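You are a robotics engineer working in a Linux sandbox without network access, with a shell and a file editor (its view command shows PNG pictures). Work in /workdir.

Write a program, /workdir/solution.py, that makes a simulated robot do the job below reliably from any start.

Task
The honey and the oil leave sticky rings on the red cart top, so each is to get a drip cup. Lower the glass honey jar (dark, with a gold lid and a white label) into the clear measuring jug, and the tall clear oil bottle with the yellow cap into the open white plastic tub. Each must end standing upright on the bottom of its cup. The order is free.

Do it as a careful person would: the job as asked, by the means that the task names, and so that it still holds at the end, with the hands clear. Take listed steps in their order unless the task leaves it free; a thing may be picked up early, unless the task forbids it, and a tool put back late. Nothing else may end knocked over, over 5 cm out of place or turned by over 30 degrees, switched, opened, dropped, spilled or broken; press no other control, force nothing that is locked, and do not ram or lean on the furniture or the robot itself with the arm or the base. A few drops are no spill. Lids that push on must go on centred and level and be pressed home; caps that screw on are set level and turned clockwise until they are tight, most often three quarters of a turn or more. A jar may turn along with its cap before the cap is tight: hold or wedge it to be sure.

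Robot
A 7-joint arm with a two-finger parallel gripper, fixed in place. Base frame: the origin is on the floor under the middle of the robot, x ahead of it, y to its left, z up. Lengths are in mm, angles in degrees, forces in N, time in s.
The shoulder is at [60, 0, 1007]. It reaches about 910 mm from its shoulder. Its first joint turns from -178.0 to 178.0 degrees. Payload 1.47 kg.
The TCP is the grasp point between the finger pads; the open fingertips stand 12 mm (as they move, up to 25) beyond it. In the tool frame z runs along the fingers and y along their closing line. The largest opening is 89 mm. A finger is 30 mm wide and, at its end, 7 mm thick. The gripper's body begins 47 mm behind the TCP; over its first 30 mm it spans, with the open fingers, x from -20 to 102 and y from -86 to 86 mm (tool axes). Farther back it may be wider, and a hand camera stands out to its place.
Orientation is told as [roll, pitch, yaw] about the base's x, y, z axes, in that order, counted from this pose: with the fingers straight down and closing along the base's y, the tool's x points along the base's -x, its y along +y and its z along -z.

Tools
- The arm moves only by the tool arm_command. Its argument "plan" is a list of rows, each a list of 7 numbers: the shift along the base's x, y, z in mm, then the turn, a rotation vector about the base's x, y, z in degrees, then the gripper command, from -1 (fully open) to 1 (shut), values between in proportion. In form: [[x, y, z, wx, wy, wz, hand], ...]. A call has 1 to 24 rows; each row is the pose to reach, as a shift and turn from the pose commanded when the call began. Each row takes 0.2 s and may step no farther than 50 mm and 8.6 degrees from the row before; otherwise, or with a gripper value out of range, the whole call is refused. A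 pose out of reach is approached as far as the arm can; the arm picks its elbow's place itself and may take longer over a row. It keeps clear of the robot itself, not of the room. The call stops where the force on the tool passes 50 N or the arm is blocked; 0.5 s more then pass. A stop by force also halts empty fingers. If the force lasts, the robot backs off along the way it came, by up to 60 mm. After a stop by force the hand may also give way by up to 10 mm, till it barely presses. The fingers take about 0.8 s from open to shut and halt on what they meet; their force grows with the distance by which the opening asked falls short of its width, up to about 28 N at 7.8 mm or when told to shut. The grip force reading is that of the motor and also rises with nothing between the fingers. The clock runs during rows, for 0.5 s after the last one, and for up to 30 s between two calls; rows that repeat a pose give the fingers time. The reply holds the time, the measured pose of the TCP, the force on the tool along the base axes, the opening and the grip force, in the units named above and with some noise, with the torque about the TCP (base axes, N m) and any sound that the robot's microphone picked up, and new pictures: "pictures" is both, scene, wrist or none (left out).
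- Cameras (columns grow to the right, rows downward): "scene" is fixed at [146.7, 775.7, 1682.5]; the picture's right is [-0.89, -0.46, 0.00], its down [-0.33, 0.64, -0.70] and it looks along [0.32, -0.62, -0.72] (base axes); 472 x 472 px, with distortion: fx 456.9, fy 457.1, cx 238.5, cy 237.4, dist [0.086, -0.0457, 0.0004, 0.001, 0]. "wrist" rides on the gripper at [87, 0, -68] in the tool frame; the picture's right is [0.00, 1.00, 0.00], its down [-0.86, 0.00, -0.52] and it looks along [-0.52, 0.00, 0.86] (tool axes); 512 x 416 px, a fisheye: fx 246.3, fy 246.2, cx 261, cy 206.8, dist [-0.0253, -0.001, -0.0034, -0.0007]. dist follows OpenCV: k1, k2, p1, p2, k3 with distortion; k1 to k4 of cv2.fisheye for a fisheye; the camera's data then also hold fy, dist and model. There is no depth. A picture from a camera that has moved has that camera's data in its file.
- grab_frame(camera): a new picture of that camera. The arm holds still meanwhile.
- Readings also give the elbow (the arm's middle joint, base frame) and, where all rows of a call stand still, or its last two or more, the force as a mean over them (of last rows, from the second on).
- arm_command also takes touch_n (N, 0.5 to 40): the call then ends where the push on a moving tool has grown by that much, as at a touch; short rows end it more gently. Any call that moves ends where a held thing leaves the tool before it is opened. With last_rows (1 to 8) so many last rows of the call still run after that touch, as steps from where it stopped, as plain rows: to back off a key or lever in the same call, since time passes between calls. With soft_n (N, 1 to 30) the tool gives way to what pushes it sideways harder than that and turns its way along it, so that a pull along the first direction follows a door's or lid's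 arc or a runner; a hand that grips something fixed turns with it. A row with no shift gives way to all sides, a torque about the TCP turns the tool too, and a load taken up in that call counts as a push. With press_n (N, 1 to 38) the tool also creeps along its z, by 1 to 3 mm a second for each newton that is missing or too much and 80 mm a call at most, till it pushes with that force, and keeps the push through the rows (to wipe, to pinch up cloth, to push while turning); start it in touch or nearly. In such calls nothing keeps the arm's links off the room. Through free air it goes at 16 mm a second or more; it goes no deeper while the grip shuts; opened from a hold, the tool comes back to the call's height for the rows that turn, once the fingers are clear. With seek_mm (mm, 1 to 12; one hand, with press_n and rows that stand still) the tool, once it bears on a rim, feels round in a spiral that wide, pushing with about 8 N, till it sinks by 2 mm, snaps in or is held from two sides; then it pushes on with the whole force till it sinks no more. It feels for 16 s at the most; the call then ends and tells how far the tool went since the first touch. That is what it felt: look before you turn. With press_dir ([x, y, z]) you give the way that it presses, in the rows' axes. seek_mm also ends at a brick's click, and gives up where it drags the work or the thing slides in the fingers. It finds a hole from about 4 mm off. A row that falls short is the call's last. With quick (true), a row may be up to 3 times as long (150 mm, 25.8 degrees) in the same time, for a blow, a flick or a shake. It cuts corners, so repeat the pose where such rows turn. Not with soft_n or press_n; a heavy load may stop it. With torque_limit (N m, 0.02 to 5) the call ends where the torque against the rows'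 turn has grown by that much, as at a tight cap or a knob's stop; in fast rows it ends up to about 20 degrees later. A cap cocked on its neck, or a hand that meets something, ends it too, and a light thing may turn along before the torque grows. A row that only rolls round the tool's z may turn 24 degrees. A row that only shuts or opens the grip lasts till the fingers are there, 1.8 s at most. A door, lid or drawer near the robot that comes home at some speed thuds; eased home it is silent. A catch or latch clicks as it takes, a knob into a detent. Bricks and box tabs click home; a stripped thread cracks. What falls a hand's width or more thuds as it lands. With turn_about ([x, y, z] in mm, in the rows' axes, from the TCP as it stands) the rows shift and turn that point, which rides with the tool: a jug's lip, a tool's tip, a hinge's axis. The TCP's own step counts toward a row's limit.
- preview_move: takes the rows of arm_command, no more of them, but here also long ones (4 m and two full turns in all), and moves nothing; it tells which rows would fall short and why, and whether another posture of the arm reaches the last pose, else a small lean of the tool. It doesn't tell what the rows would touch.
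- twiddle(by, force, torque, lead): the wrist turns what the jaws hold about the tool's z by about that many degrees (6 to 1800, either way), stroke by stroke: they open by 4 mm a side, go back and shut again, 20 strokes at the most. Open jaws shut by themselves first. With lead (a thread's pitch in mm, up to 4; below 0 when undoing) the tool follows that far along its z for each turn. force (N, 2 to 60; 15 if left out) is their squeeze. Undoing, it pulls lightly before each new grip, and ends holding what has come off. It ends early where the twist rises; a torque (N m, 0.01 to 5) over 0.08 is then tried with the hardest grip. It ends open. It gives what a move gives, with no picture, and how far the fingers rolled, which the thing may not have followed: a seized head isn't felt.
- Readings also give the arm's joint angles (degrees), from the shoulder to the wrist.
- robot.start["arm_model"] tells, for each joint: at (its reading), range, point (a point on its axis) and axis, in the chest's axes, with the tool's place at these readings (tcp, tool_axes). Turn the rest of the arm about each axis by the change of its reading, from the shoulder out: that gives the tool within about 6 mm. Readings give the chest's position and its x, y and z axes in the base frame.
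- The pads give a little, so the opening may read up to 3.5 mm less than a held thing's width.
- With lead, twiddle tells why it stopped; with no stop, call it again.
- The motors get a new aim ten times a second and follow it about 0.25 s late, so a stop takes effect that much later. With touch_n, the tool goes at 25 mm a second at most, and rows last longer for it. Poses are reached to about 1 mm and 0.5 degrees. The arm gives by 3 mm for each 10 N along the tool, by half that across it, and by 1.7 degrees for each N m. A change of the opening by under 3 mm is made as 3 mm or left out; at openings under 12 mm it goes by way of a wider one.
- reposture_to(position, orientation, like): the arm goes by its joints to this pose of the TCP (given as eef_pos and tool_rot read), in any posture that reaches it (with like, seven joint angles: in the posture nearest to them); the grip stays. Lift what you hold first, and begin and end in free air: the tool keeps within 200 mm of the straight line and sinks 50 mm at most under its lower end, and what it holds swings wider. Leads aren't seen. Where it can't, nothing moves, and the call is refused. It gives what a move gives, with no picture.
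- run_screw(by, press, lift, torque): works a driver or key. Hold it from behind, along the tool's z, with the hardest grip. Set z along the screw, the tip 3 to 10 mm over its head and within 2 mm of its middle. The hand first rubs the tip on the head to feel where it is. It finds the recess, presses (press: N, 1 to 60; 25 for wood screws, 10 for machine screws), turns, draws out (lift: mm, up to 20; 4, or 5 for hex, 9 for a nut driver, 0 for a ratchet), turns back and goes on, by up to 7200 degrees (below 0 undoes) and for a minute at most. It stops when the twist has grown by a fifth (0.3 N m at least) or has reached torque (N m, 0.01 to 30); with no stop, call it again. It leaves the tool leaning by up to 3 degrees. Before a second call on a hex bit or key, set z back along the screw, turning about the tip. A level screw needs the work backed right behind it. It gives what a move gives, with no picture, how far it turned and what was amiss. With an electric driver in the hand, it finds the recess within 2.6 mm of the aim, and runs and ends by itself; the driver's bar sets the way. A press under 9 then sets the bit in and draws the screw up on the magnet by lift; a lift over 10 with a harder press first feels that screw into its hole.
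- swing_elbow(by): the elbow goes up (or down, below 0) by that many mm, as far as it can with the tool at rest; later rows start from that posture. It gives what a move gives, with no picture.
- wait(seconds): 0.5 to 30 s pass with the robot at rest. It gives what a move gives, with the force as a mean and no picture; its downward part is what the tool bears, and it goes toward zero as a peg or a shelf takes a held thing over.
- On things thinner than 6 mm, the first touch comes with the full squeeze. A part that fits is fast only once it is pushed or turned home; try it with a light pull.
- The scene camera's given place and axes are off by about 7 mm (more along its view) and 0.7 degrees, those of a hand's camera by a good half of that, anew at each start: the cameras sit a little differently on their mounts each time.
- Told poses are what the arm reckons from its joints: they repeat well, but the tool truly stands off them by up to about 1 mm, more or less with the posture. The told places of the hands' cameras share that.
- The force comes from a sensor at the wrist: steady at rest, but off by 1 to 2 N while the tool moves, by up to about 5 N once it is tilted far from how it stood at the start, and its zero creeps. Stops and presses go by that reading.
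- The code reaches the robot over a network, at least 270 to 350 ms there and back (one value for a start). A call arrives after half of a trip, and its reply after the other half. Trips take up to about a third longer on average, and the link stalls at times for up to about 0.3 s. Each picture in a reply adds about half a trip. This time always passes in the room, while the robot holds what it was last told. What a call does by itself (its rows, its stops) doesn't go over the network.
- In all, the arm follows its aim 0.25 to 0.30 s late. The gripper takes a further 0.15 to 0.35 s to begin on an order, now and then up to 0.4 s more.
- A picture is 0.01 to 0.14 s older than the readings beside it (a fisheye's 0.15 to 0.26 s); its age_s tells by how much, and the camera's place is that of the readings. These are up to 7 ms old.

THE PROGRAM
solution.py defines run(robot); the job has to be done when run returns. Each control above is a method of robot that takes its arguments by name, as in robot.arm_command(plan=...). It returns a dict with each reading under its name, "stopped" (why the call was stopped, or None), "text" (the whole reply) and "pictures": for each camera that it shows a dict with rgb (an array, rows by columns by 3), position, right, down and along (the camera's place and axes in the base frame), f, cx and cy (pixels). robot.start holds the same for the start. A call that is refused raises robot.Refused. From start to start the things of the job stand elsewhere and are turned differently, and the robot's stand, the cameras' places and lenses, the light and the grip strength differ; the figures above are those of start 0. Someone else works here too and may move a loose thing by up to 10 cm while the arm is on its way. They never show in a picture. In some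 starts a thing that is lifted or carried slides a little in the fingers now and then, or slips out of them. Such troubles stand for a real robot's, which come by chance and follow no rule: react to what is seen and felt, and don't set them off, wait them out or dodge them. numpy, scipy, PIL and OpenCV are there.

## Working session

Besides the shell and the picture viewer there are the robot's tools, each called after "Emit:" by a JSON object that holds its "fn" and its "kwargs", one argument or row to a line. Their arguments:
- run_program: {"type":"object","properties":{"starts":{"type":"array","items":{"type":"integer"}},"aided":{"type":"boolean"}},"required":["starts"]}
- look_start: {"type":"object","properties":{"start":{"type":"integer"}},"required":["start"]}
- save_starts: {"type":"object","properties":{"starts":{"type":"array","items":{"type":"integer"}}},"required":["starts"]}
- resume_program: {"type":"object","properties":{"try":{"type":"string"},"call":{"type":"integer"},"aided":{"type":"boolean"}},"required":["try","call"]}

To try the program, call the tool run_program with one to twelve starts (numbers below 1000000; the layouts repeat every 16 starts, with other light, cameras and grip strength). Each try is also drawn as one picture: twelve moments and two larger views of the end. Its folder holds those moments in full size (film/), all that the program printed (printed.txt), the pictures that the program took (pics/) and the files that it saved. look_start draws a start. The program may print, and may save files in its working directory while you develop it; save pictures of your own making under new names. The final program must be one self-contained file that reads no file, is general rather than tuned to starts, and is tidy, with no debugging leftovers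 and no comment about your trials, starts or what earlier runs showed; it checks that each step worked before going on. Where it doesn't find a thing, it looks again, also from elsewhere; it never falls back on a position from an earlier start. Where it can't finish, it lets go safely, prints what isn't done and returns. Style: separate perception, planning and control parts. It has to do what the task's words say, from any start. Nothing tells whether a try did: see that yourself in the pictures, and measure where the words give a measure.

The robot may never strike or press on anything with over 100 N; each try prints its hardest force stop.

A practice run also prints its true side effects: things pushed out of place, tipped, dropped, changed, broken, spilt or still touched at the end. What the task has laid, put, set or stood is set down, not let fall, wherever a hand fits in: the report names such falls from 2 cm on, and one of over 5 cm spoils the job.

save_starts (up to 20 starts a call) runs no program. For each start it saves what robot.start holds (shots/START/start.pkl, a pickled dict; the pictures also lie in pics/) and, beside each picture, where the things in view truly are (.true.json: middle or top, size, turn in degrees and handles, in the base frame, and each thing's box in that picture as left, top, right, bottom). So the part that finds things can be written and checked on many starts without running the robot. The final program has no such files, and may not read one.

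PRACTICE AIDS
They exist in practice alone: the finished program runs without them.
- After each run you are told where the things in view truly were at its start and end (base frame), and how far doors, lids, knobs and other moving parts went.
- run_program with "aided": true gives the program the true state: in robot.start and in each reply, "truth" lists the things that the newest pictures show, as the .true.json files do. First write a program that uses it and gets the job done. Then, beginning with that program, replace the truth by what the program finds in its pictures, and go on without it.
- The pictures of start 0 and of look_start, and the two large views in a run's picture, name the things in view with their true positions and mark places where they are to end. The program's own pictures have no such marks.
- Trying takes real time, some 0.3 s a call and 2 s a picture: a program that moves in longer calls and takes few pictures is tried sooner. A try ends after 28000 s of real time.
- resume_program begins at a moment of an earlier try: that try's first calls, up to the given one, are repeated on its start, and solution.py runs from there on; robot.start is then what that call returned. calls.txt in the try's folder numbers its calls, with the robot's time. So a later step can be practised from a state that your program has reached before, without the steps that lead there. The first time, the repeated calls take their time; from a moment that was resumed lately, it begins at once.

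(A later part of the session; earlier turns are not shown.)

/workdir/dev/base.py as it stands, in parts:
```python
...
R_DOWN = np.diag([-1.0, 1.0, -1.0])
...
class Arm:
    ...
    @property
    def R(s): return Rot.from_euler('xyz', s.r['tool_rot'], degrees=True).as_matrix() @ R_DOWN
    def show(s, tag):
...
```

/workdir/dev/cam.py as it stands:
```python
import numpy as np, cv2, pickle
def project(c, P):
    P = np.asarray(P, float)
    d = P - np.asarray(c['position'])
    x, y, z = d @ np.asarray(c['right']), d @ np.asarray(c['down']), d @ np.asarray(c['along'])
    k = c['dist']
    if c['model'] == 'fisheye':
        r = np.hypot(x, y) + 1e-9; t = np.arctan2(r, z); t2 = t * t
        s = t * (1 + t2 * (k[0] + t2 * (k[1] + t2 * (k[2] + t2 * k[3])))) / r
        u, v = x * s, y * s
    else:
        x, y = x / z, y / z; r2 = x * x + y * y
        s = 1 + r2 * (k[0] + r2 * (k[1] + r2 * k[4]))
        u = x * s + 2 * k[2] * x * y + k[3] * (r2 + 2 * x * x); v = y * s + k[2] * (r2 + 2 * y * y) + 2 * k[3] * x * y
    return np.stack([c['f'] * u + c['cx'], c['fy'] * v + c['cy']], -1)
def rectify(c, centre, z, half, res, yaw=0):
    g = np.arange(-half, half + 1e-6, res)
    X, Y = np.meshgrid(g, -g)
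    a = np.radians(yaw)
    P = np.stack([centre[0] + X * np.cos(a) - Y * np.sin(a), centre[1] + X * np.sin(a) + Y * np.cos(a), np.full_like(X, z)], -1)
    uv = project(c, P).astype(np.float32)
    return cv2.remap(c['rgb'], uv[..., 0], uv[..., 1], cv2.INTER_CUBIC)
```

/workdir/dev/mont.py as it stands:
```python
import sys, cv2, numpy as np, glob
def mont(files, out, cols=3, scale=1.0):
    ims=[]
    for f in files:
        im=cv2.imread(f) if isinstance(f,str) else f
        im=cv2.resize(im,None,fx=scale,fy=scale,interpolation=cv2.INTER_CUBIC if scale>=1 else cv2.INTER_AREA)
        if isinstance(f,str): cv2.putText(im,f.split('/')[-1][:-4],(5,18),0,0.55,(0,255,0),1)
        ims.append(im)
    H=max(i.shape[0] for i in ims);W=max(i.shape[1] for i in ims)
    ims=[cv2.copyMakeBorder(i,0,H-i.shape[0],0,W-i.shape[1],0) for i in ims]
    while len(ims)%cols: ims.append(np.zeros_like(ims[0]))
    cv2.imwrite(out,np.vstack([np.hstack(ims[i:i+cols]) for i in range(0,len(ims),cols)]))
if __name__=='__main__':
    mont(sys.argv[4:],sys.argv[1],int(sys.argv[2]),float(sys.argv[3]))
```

Emit:
{"fn": "run_program", "kwargs": {
  "starts": [105,106,5019,108,109,110,111,27],
  "aided": true
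}}

```text
start 105: the program ran to its end; ended at 54 s after 36 calls; force stops 0; side effects: none; picture: runs/010_start105/film.png
truly, at the start (base frame, mm): honey jar middle [578.0, -148.0, 908.0], turned 56.0 degrees; measuring jug middle [398.0, 149.0, 932.0], turned 67.0 degrees; sunflower oil bottle middle [354.0, 401.0, 993.0], turned -120.0 degrees; water tub middle [216.0, 250.0, 910.0], turned 110.0 degrees; lid middle [578.0, -148.0, 952.0], turned 56.0 degrees; ladle middle [694.0, 102.0, 1046.0], turned -95.0 degrees
truly, at the end (base frame, mm): honey jar middle [578.0, -148.0, 908.0], turned 56.0 degrees; measuring jug middle [398.0, 149.0, 932.0], turned 67.0 degrees; sunflower oil bottle middle [354.0, 401.0, 993.0], turned -120.0 degrees; water tub middle [216.0, 250.0, 910.0], turned 110.0 degrees; yellow oil cap middle [354.0, 401.0, 1122.0], turned -120.0 degrees; paper tray middle [566.0, 429.0, 981.0], turned -41.0 degrees; paper tray middle [566.0, 429.0, 979.0], turned -41.0 degrees; paper tray middle [566.0, 429.0, 975.0], turned -41.0 degrees; paper tray middle [566.0, 429.0, 973.0], turned -41.0 degrees; paper tray middle [566.0, 429.0, 971.0], turned -41.0 degrees; paper tray pack middle [566.0, 429.0, 940.0], turned -41.0 degrees; white sugar lid middle [566.0, 588.0, 994.0], turned 66.0 degrees; paper tray pack middle [566.0, 429.0, 887.0], turned -41.0 degrees; black nozzle cap middle [630.0, 525.0, 1002.0], turned 67.0 degrees; brown vanilla cap middle [677.0, 485.0, 1009.0], turned 68.0 degrees; sugar jar middle [566.0, 588.0, 928.0], turned 66.0 degrees
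truly, parts that move: thermostat dial turns from 0 (shut) to 240 (open) degrees: 0 at the start, 0 to 0 on the way, 0 at the end; griddle power switch turns from -14 (shut) to 14 (open) degrees: -14 at the start, -14 to -14 on the way, -14 at the end

start 106: the program ran to its end; ended at 53 s after 36 calls; force stops 0; side effects: none; picture: runs/010_start106/film.png
truly, at the start (base frame, mm): honey jar middle [648.0, -158.0, 908.0], turned 149.0 degrees; measuring jug middle [458.0, 155.0, 932.0], turned 57.0 degrees; sunflower oil bottle middle [481.0, 575.0, 993.0], turned -164.0 degrees; water tub middle [348.0, 412.0, 910.0], turned -106.0 degrees; yellow oil cap middle [481.0, 575.0, 1122.0], turned -164.0 degrees; paper tray middle [602.0, 465.0, 981.0], turned -41.0 degrees; paper tray middle [602.0, 465.0, 979.0], turned -41.0 degrees; paper tray middle [602.0, 465.0, 975.0], turned -41.0 degrees; paper tray middle [602.0, 465.0, 973.0], turned -41.0 degrees
truly, at the end (base frame, mm): honey jar middle [648.0, -158.0, 908.0], turned 149.0 degrees; measuring jug middle [458.0, 155.0, 932.0], turned 57.0 degrees; sunflower oil bottle middle [481.0, 575.0, 993.0], turned -164.0 degrees; water tub middle [348.0, 412.0, 910.0], turned -106.0 degrees; yellow oil cap middle [481.0, 575.0, 1122.0], turned -164.0 degrees; white sugar lid middle [601.0, 623.0, 994.0], turned 66.0 degrees; paper tray middle [602.0, 465.0, 981.0], turned -41.0 degrees; paper tray middle [602.0, 465.0, 979.0], turned -41.0 degrees; paper tray middle [602.0, 465.0, 973.0], turned -41.0 degrees; black nozzle cap middle [665.0, 560.0, 1002.0], turned 67.0 degrees; paper tray pack middle [602.0, 465.0, 940.0], turned -41.0 degrees; brown vanilla cap middle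 [713.0, 520.0, 1009.0], turned 68.0 degrees; sugar jar middle [601.0, 623.0, 928.0], turned 66.0 degrees; paper tray pack middle [602.0, 465.0, 887.0], turned -41.0 degrees; caramel sauce bottle middle [665.0, 560.0, 921.0], turned 67.0 degrees; vanilla bottle middle [713.0, 520.0, 937.0], turned 68.0 degrees
truly, parts that move: griddle power switch turns from -14 (shut) to 14 (open) degrees: -14 at the start, -14 to -14 on the way, -14 at the end; thermostat dial turns from 0 (shut) to 240 (open) degrees: 0 at the start, 0 to 0 on the way, 0 at the end

start 5019: the program ran to its end; ended at 55 s after 36 calls; force stops 0; side effects: none; picture: runs/010_start5019/film.png
truly, at the start (base frame, mm): honey jar middle [400.0, -654.0, 908.0], turned -126.0 degrees; measuring jug middle [337.0, -200.0, 932.0], turned 11.0 degrees; sunflower oil bottle middle [634.0, 25.0, 993.0], turned -149.0 degrees; water tub middle [338.0, -3.0, 910.0], turned -100.0 degrees; yellow oil cap middle [634.0, 25.0, 1122.0], turned -149.0 degrees
truly, at the end (base frame, mm): honey jar middle [400.0, -654.0, 908.0], turned -126.0 degrees; measuring jug middle [337.0, -200.0, 932.0], turned 11.0 degrees; sunflower oil bottle middle [634.0, 25.0, 993.0], turned -149.0 degrees; water tub middle [338.0, -3.0, 910.0], turned -100.0 degrees; yellow oil cap middle [634.0, 25.0, 1122.0], turned -149.0 degrees; paper tray middle [704.0, -147.0, 981.0], turned -86.0 degrees; paper tray middle [704.0, -147.0, 979.0], turned -86.0 degrees; paper tray middle [704.0, -147.0, 977.0], turned -86.0 degrees; paper tray middle [704.0, -147.0, 975.0], turned -86.0 degrees; paper tray middle [704.0, -147.0, 973.0], turned -86.0 degrees; paper tray middle [704.0, -147.0,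 971.0], turned -86.0 degrees; white sugar lid middle [816.0, -35.0, 994.0], turned 21.0 degrees; paper tray pack middle [704.0, -147.0, 940.0], turned -86.0 degrees; black nozzle cap middle [817.0, -125.0, 1002.0], turned 22.0 degrees; sugar jar middle [816.0, -35.0, 928.0], turned 21.0 degrees; paper tray pack middle [704.0, -147.0, 887.0], turned -86.0 degrees
truly, parts that move: griddle power switch turns from -14 (shut) to 14 (open) degrees: -14 at the start, -14 to -14 on the way, -14 at the end; thermostat dial turns from 0 (shut) to 240 (open) degrees: 0 at the start, 0 to 0 on the way, 0 at the end

start 108: the program ran to its end; ended at 48 s after 36 calls; force stops 0; side effects: none; picture: runs/010_start108/film.png
truly, at the start (base frame, mm): honey jar middle [590.0, -62.0, 908.0], turned 158.0 degrees; measuring jug middle [368.0, 203.0, 932.0], turned 70.0 degrees; sunflower oil bottle middle [428.0, 496.0, 993.0], turned -106.0 degrees; water tub middle [243.0, 355.0, 910.0], turned 46.0 degrees; yellow oil cap middle [428.0, 496.0, 1122.0], turned -106.0 degrees; paper tray middle [566.0, 429.0, 981.0], turned -41.0 degrees; paper tray middle [566.0, 429.0, 979.0], turned -41.0 degrees; paper tray middle [566.0, 429.0, 975.0], turned -41.0 degrees; paper tray middle [566.0, 429.0, 973.0], turned -41.0 degrees; paper tray middle [566.0, 429.0, 971.0], turned -41.0 degrees; paper tray pack middle [566.0, 429.0, 940.0], turned -41.0 degrees
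truly, at the end (base frame, mm): honey jar middle [590.0, -62.0, 908.0], turned 158.0 degrees; measuring jug middle [368.0, 203.0, 932.0], turned 70.0 degrees; sunflower oil bottle middle [428.0, 496.0, 993.0], turned -106.0 degrees; water tub middle [243.0, 355.0, 910.0], turned 46.0 degrees; yellow oil cap middle [428.0, 496.0, 1122.0], turned -106.0 degrees; paper tray middle [566.0, 429.0, 981.0], turned -41.0 degrees; paper tray middle [566.0, 429.0, 979.0], turned -41.0 degrees; paper tray middle [566.0, 429.0, 973.0], turned -41.0 degrees; white sugar lid middle [566.0, 588.0, 994.0], turned 66.0 degrees; paper tray pack middle [566.0, 429.0, 940.0], turned -41.0 degrees; black nozzle cap middle [630.0, 525.0, 1002.0], turned 67.0 degrees; brown vanilla cap middle [677.0, 485.0, 1009.0], turned 68.0 degrees; paper tray pack middle [566.0, 429.0, 887.0], turned -41.0 degrees; sugar jar middle [566.0, 588.0, 928.0], turned 66.0 degrees; caramel sauce bottle middle [630.0, 525.0, 921.0], turned 67.0 degrees; vanilla bottle middle [677.0, 485.0, 937.0], turned 68.0 degrees
truly, parts that move: thermostat dial turns from 0 (shut) to 240 (open) degrees: 0 at the start, 0 to 0 on the way, 0 at the end; griddle power switch turns from -14 (shut) to 14 (open) degrees: -14 at the start, -14 to -14 on the way, -14 at the end

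start 109: the program ran to its end; ended at 50 s after 36 calls; force stops 0; side effects: none; picture: runs/010_start109/film.png
truly, at the start (base frame, mm): honey jar middle [542.0, -59.0, 908.0], turned 38.0 degrees; measuring jug middle [433.0, 102.0, 932.0], turned -116.0 degrees; sunflower oil bottle middle [440.0, 516.0, 993.0], turned -152.0 degrees; water tub middle [319.0, 309.0, 910.0], turned 117.0 degrees; yellow oil cap middle [440.0, 516.0, 1122.0], turned -152.0 degrees; paper tray middle [566.0, 429.0, 981.0], turned -41.0 degrees; paper tray middle [566.0, 429.0, 979.0], turned -41.0 degrees; paper tray middle [566.0, 429.0, 977.0], turned -41.0 degrees; paper tray middle [566.0, 429.0, 975.0], turned -41.0 degrees; paper tray middle [566.0, 429.0, 973.0], turned -41.0 degrees; paper tray middle [566.0, 429.0, 971.0], turned -41.0 degrees; paper tray pack middle [566.0, 429.0, 940.0], turned -41.0 degrees
truly, at the end (base frame, mm): honey jar middle [542.0, -59.0, 908.0], turned 38.0 degrees; measuring jug middle [433.0, 102.0, 932.0], turned -116.0 degrees; sunflower oil bottle middle [440.0, 516.0, 993.0], turned -152.0 degrees; water tub middle [319.0, 309.0, 910.0], turned 117.0 degrees; yellow oil cap middle [440.0, 516.0, 1122.0], turned -152.0 degrees; paper tray middle [566.0, 429.0, 981.0], turned -41.0 degrees; paper tray middle [566.0, 429.0, 979.0], turned -41.0 degrees; paper tray middle [566.0, 429.0, 977.0], turned -41.0 degrees; paper tray middle [566.0, 429.0, 975.0], turned -41.0 degrees; paper tray middle [566.0, 429.0, 973.0], turned -41.0 degrees; white sugar lid middle [566.0, 588.0, 994.0], turned 66.0 degrees; paper tray pack middle [566.0, 429.0, 940.0], turned -41.0 degrees; black nozzle cap middle [630.0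, 525.0, 1002.0], turned 67.0 degrees; brown vanilla cap middle [677.0, 485.0, 1009.0], turned 68.0 degrees; sugar jar middle [566.0, 588.0, 928.0], turned 66.0 degrees; paper tray pack middle [566.0, 429.0, 887.0], turned -41.0 degrees
truly, parts that move: thermostat dial turns from 0 (shut) to 240 (open) degrees: 0 at the start, 0 to 0 on the way, 0 at the end; griddle power switch turns from -14 (shut) to 14 (open) degrees: -14 at the start, -14 to -14 on the way, -14 at the end

start 110: the program ran to its end; ended at 52 s after 36 calls; force stops 0; side effects: none; picture: runs/010_start110/film.png
truly, at the start (base frame, mm): honey jar middle [694.0, -85.0, 908.0], turned 31.0 degrees; measuring jug middle [359.0, 152.0, 932.0], turned 128.0 degrees; sunflower oil bottle middle [382.0, 569.0, 993.0], turned -96.0 degrees; water tub middle [218.0, 314.0, 910.0], turned 48.0 degrees; yellow oil cap middle [382.0, 569.0, 1122.0], turned -96.0 degrees
truly, at the end (base frame, mm): honey jar middle [694.0, -85.0, 908.0], turned 31.0 degrees; measuring jug middle [359.0, 152.0, 932.0], turned 128.0 degrees; sunflower oil bottle middle [382.0, 569.0, 993.0], turned -96.0 degrees; water tub middle [218.0, 314.0, 910.0], turned 48.0 degrees; yellow oil cap middle [382.0, 569.0, 1122.0], turned -96.0 degrees; paper tray middle [531.0, 465.0, 981.0], turned -41.0 degrees; white sugar lid middle [531.0, 623.0, 994.0], turned 66.0 degrees; paper tray middle [531.0, 465.0, 979.0], turned -41.0 degrees; paper tray middle [531.0, 465.0, 977.0], turned -41.0 degrees; paper tray middle [531.0, 465.0, 973.0], turned -41.0 degrees; paper tray pack middle [531.0, 465.0, 940.0], turned -41.0 degrees; black nozzle cap middle [595.0, 560.0, 1002.0], turned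 67.0 degrees; brown vanilla cap middle [642.0, 520.0, 1009.0], turned 68.0 degrees; sugar jar middle [531.0, 623.0, 928.0], turned 66.0 degrees; paper tray pack middle [531.0, 465.0, 887.0], turned -41.0 degrees; caramel sauce bottle middle [595.0, 560.0, 921.0], turned 67.0 degrees
truly, parts that move: thermostat dial turns from 0 (shut) to 240 (open) degrees: 0 at the start, 0 to 0 on the way, 0 at the end; griddle power switch turns from -14 (shut) to 14 (open) degrees: -14 at the start, -14 to -14 on the way, -14 at the end

start 111: the program ran to its end; ended at 48 s after 36 calls; force stops 0; side effects: none; picture: runs/010_start111/film.png
truly, at the start (base frame, mm): honey jar middle [571.0, 26.0, 908.0], turned 115.0 degrees; measuring jug middle [377.0, 151.0, 932.0], turned -106.0 degrees; sunflower oil bottle middle [395.0, 455.0, 993.0], turned -170.0 degrees; water tub middle [274.0, 347.0, 910.0], turned 36.0 degrees; yellow oil cap middle [395.0, 455.0, 1122.0], turned -170.0 degrees
truly, at the end (base frame, mm): honey jar middle [571.0, 26.0, 908.0], turned 115.0 degrees; measuring jug middle [377.0, 151.0, 932.0], turned -106.0 degrees; sunflower oil bottle middle [395.0, 455.0, 993.0], turned -170.0 degrees; water tub middle [274.0, 347.0, 910.0], turned 36.0 degrees; yellow oil cap middle [395.0, 455.0, 1122.0], turned -170.0 degrees; paper tray middle [566.0, 429.0, 981.0], turned -41.0 degrees; paper tray middle [566.0, 429.0, 979.0], turned -41.0 degrees; paper tray middle [566.0, 429.0, 977.0], turned -41.0 degrees; paper tray middle [566.0, 429.0, 975.0], turned -41.0 degrees; paper tray middle [566.0, 429.0, 973.0], turned -41.0 degrees; paper tray middle [566.0, 429.0, 971.0], turned -41.0 degrees; paper tray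 pack middle [566.0, 429.0, 940.0], turned -41.0 degrees; white sugar lid middle [566.0, 588.0, 994.0], turned 66.0 degrees; black nozzle cap middle [630.0, 525.0, 1002.0], turned 67.0 degrees; paper tray pack middle [566.0, 429.0, 887.0], turned -41.0 degrees; brown vanilla cap middle [677.0, 485.0, 1009.0], turned 68.0 degrees
truly, parts that move: thermostat dial turns from 0 (shut) to 240 (open) degrees: 0 at the start, 0 to 0 on the way, 0 at the end; griddle power switch turns from -14 (shut) to 14 (open) degrees: -14 at the start, -14 to -14 on the way, -14 at the end

start 27: the program ran to its end; ended at 56 s after 36 calls; force stops 0; side effects: none; picture: runs/010_start27/film.png
truly, at the start (base frame, mm): honey jar middle [400.0, -654.0, 908.0], turned -126.0 degrees; measuring jug middle [337.0, -200.0, 932.0], turned 11.0 degrees; sunflower oil bottle middle [634.0, 25.0, 993.0], turned -149.0 degrees; water tub middle [337.0, -9.0, 910.0], turned -100.0 degrees; lid middle [400.0, -654.0, 952.0], turned -126.0 degrees; ladle middle [563.0, -470.0, 1046.0], turned -140.0 degrees; thermostat dial middle [507.0, -485.0, 933.0], turned to 0.0 degrees (shut 0.0, open 240.0)
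truly, at the end (base frame, mm): honey jar middle [400.0, -654.0, 908.0], turned -126.0 degrees; measuring jug middle [337.0, -200.0, 932.0], turned 11.0 degrees; sunflower oil bottle middle [634.0, 25.0, 993.0], turned -149.0 degrees; water tub middle [337.0, -9.0, 910.0], turned -100.0 degrees; yellow oil cap middle [634.0, 25.0, 1122.0], turned -149.0 degrees; paper tray middle [704.0, -147.0, 981.0], turned -86.0 degrees; paper tray middle [704.0, -147.0, 979.0], turned -86.0 degrees; paper tray middle [704.0, -147.0, 977.0], turned -86.0 degrees; paper tray middle [704.0, -147.0, 973.0], turned -86.0 degrees; paper tray middle [704.0, -147.0, 971.0], turned -86.0 degrees; white sugar lid middle [816.0, -35.0, 994.0], turned 21.0 degrees; paper tray pack middle [704.0, -147.0, 940.0], turned -86.0 degrees; black nozzle cap middle [817.0, -125.0, 1002.0], turned 22.0 degrees; sugar jar middle [816.0, -35.0, 928.0], turned 21.0 degrees; paper tray pack middle [704.0, -147.0, 887.0], turned -86.0 degrees; brown vanilla cap middle [822.0, -187.0, 1009.0], turned 23.0 degrees
truly, parts that move: thermostat dial turns from 0 (shut) to 240 (open) degrees: 0 at the start, 0 to 0 on the way, 0 at the end; griddle power switch turns from -14 (shut) to 14 (open) degrees: -14 at the start, -14 to -14 on the way, -14 at the end
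```

```bash
cd /workdir
python3 - <<'EOF'
import sys; sys.path.insert(0,'/workdir/dev')
from cam import *; from mont import mont
L=pickle.load(open('/workdir/runs/008_start99/log.pkl','rb'))
ims=[r['pictures']['wrist']['rgb'][:,:,::-1] for r in L[1:] if 'wrist' in r['pictures']]
mont(ims[:12],'/workdir/w/a.png',4,0.8)
EOF
```

```text
(no output)
```

View /workdir/w/a.png

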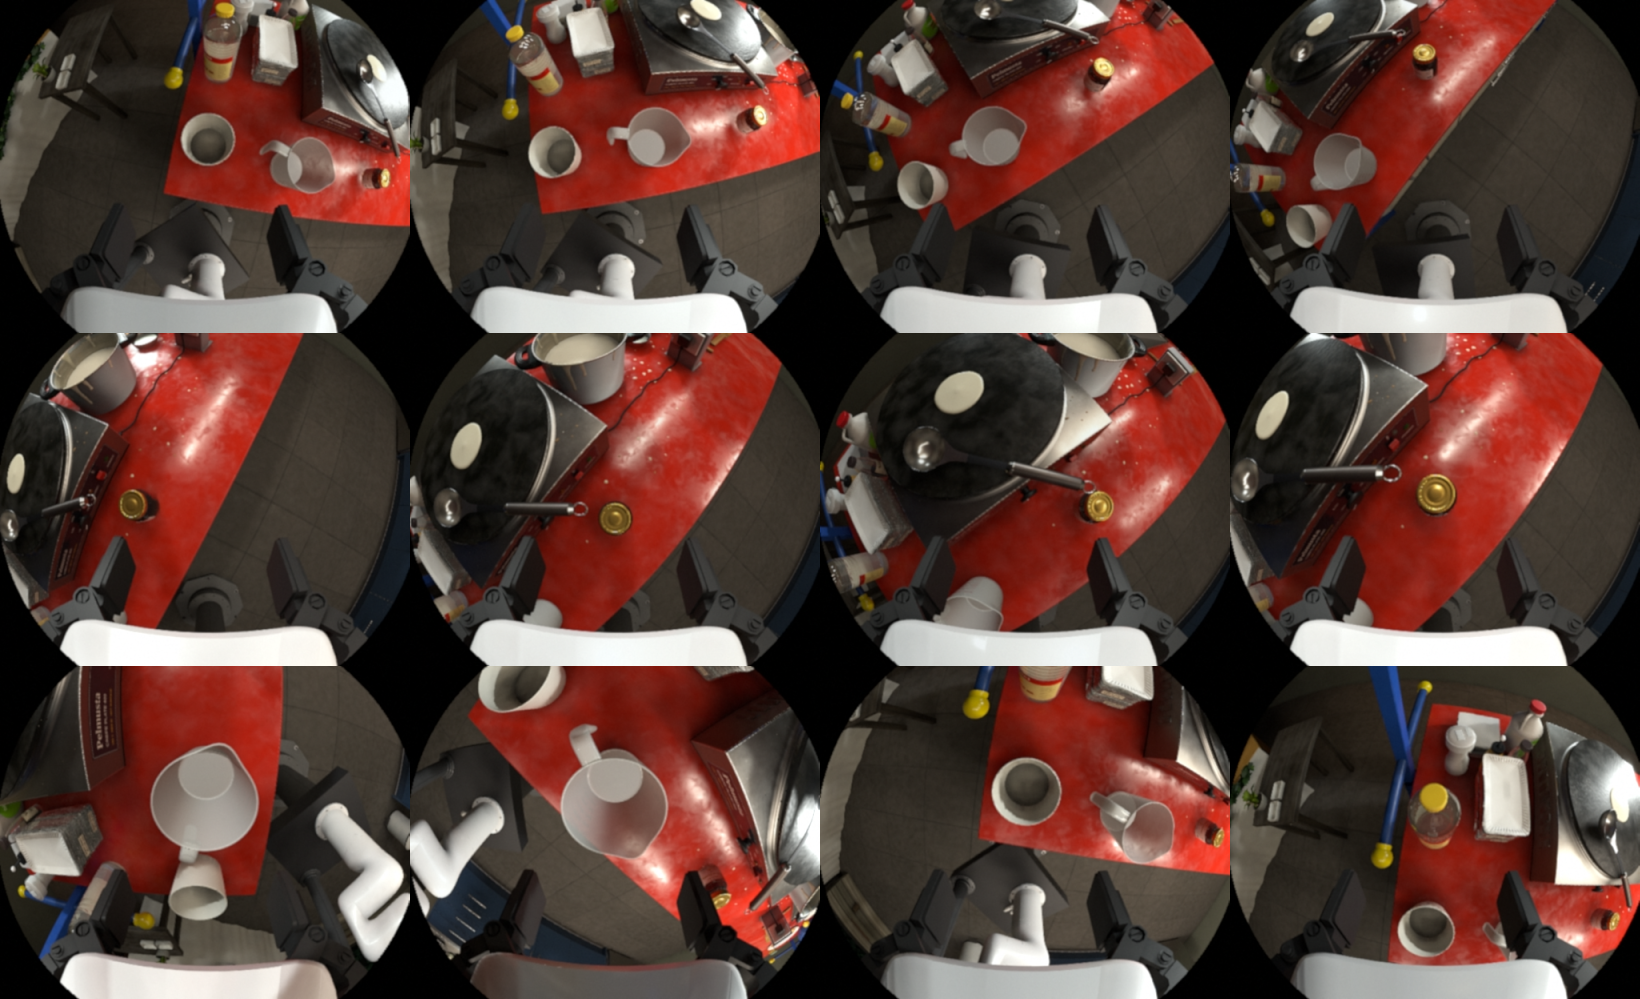

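```bash
cd /workdir; cat > dev/data.py <<'EOF'
import glob, pickle, numpy as np
def logs(pats=('008_*','009_*','010_*')):
    out={}
    for p in pats:
        for f in sorted(glob.glob(f'/workdir/runs/{p}/log.pkl')):
            out[int(f.split('start')[1].split('/')[0])]=pickle.load(open(f,'rb'))
    return dict(sorted(out.items(),key=lambda kv:kv[0]%16))
def truth(L):
    T={}
    for r in L:
        for t in r.get('truth',[]): T[t['name']]=t
    j=T['measuring jug']; a=np.radians(j['yaw']+180)
    return dict(jar=np.array(T['honey jar']['centre'][:2]),jug=np.array(j['centre'][:2])+12.5*np.array([np.cos(a),np.sin(a)]),
      tub=np.array(T['water tub']['centre'][:2]),bottle=np.array(T['sunflower oil bottle']['centre'][:2]),spout=(j['yaw']+360)%360-180, tubyaw=T['water tub']['yaw'])
EOF
python3 - <<'EOF'
import sys; sys.path.insert(0,'/workdir/dev')
from cam import *; from mont import mont; from data import *
D=logs()
ims=[];ims2=[]
for s,L in D.items():
    if s==27: continue
    v=[r for r in L if r.get('tag')=='survey'][1]
    ims.append(v['pictures']['wrist']['rgb'][:280,:,::-1])
    T=truth(L)
    v=[r for r in L if r.get('tag')=='jar'][1]
    im=rectify(v['pictures']['wrist'],T['jar'],959,60,0.6)[:,:,::-1].copy(); ims2.append(im)
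mont(ims,'/workdir/w/a.png',4,0.8); mont(ims2,'/workdir/w/b.png',8,1)
EOF
```

```text
(no output)
```

View /workdir/w/a.png

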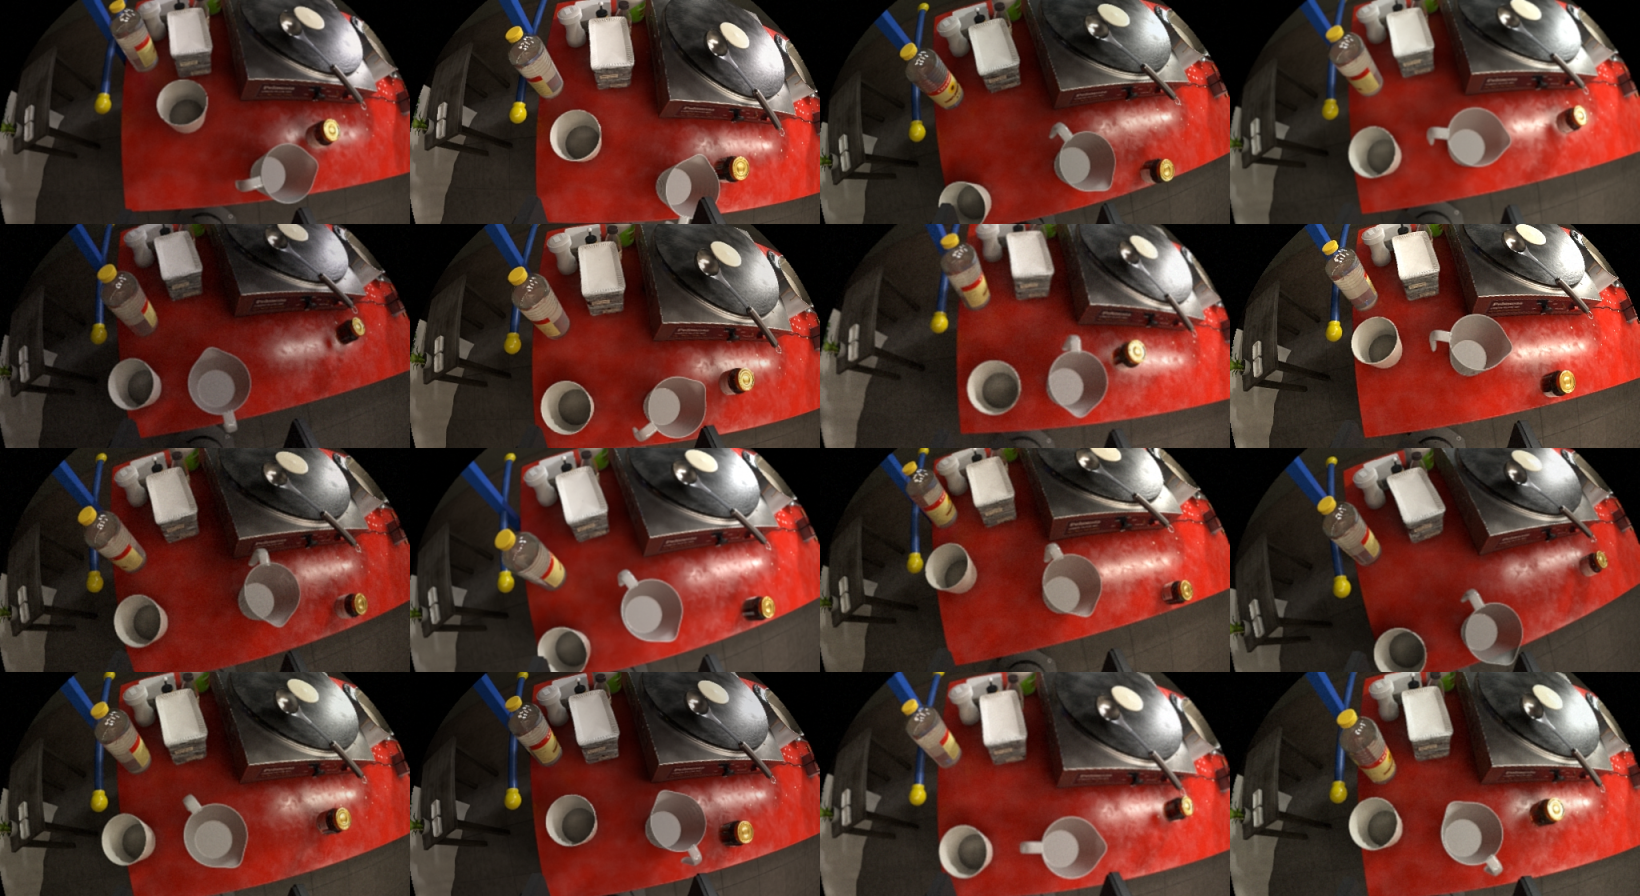

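View /workdir/w/b.png

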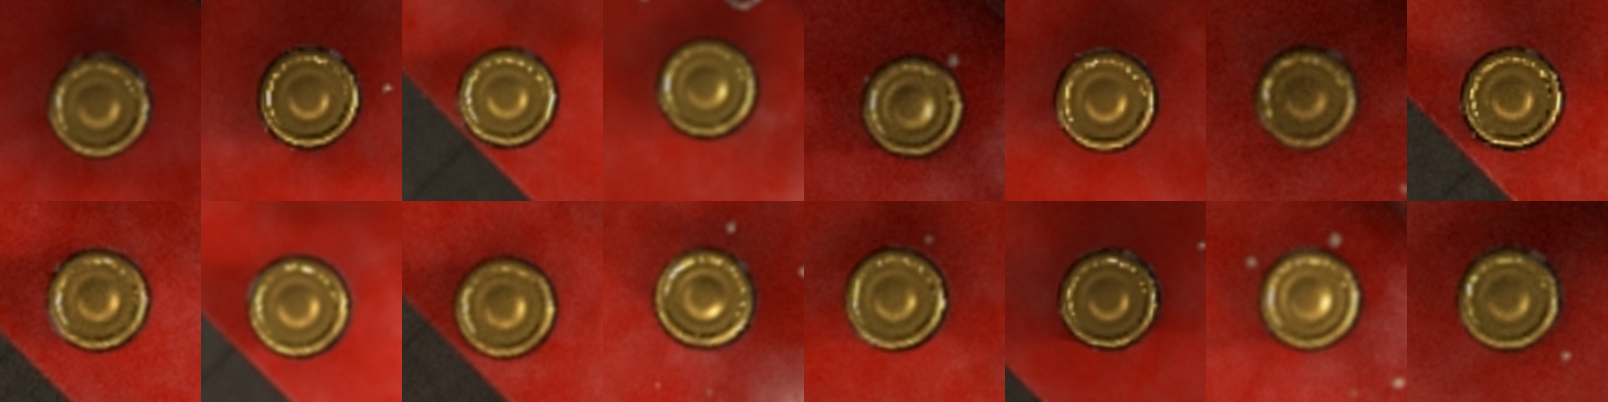

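```bash
cd /workdir; python3 - <<'EOF'
import sys; sys.path.insert(0,'/workdir/dev')
from cam import *; from mont import mont; from base import *
def grid(r,plane,half=(170,)):
    c=r['pictures']['scene']; p=np.array(r['eef_pos']); R=Rot.from_euler('xyz',r['tool_rot'],degrees=True).as_matrix()@R_DOWN
    a=np.arange(-170,170,0.6); z=np.arange(-330,50,0.6); A,Z=np.meshgrid(a,z)
    P=np.stack([A,0*A,Z],-1) if plane=='x' else np.stack([0*A,A,Z],-1)
    uv=project(c,P@R.T+p).astype(np.float32); im=cv2.remap(c['rgb'],uv[...,0],uv[...,1],cv2.INTER_CUBIC)[:,:,::-1].copy()
    im=(255*(im/255.)**0.6).astype(np.uint8)
    for v in range(-150,151,50): x=int((v+170)/.6); cv2.line(im,(x,0),(x,900),(0,200,0),1); cv2.putText(im,str(v),(x+2,12),0,.4,(0,0,255),1)
    for v in range(-300,1,50): y=int((v+330)/.6); cv2.line(im,(0,y),(900,y),(0,200,0),1); cv2.putText(im,str(v),(2,y-2),0,.4,(0,0,255),1)
    print(R.T@(c['position']-p))
    return im
import pickle
S=lambda i: pickle.load(open(f'/workdir/shots/{i}/start.pkl','rb'))
L=pickle.load(open('/workdir/runs/003_start1/log.pkl','rb'))
sc=[r for r in L if 'scene' in r['pictures']]
mont([grid(S(7),'x'),grid(sc[3],'x'),grid(S(11),'y')],'/workdir/w/a.png',3,0.9)
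EOF
```

```text
[-298.07644789 -472.64680685 -300.87553438]
[-163.361838    540.13644044 -422.15043006]
[ 526.2185941  -182.6999456  -353.98166775]
```

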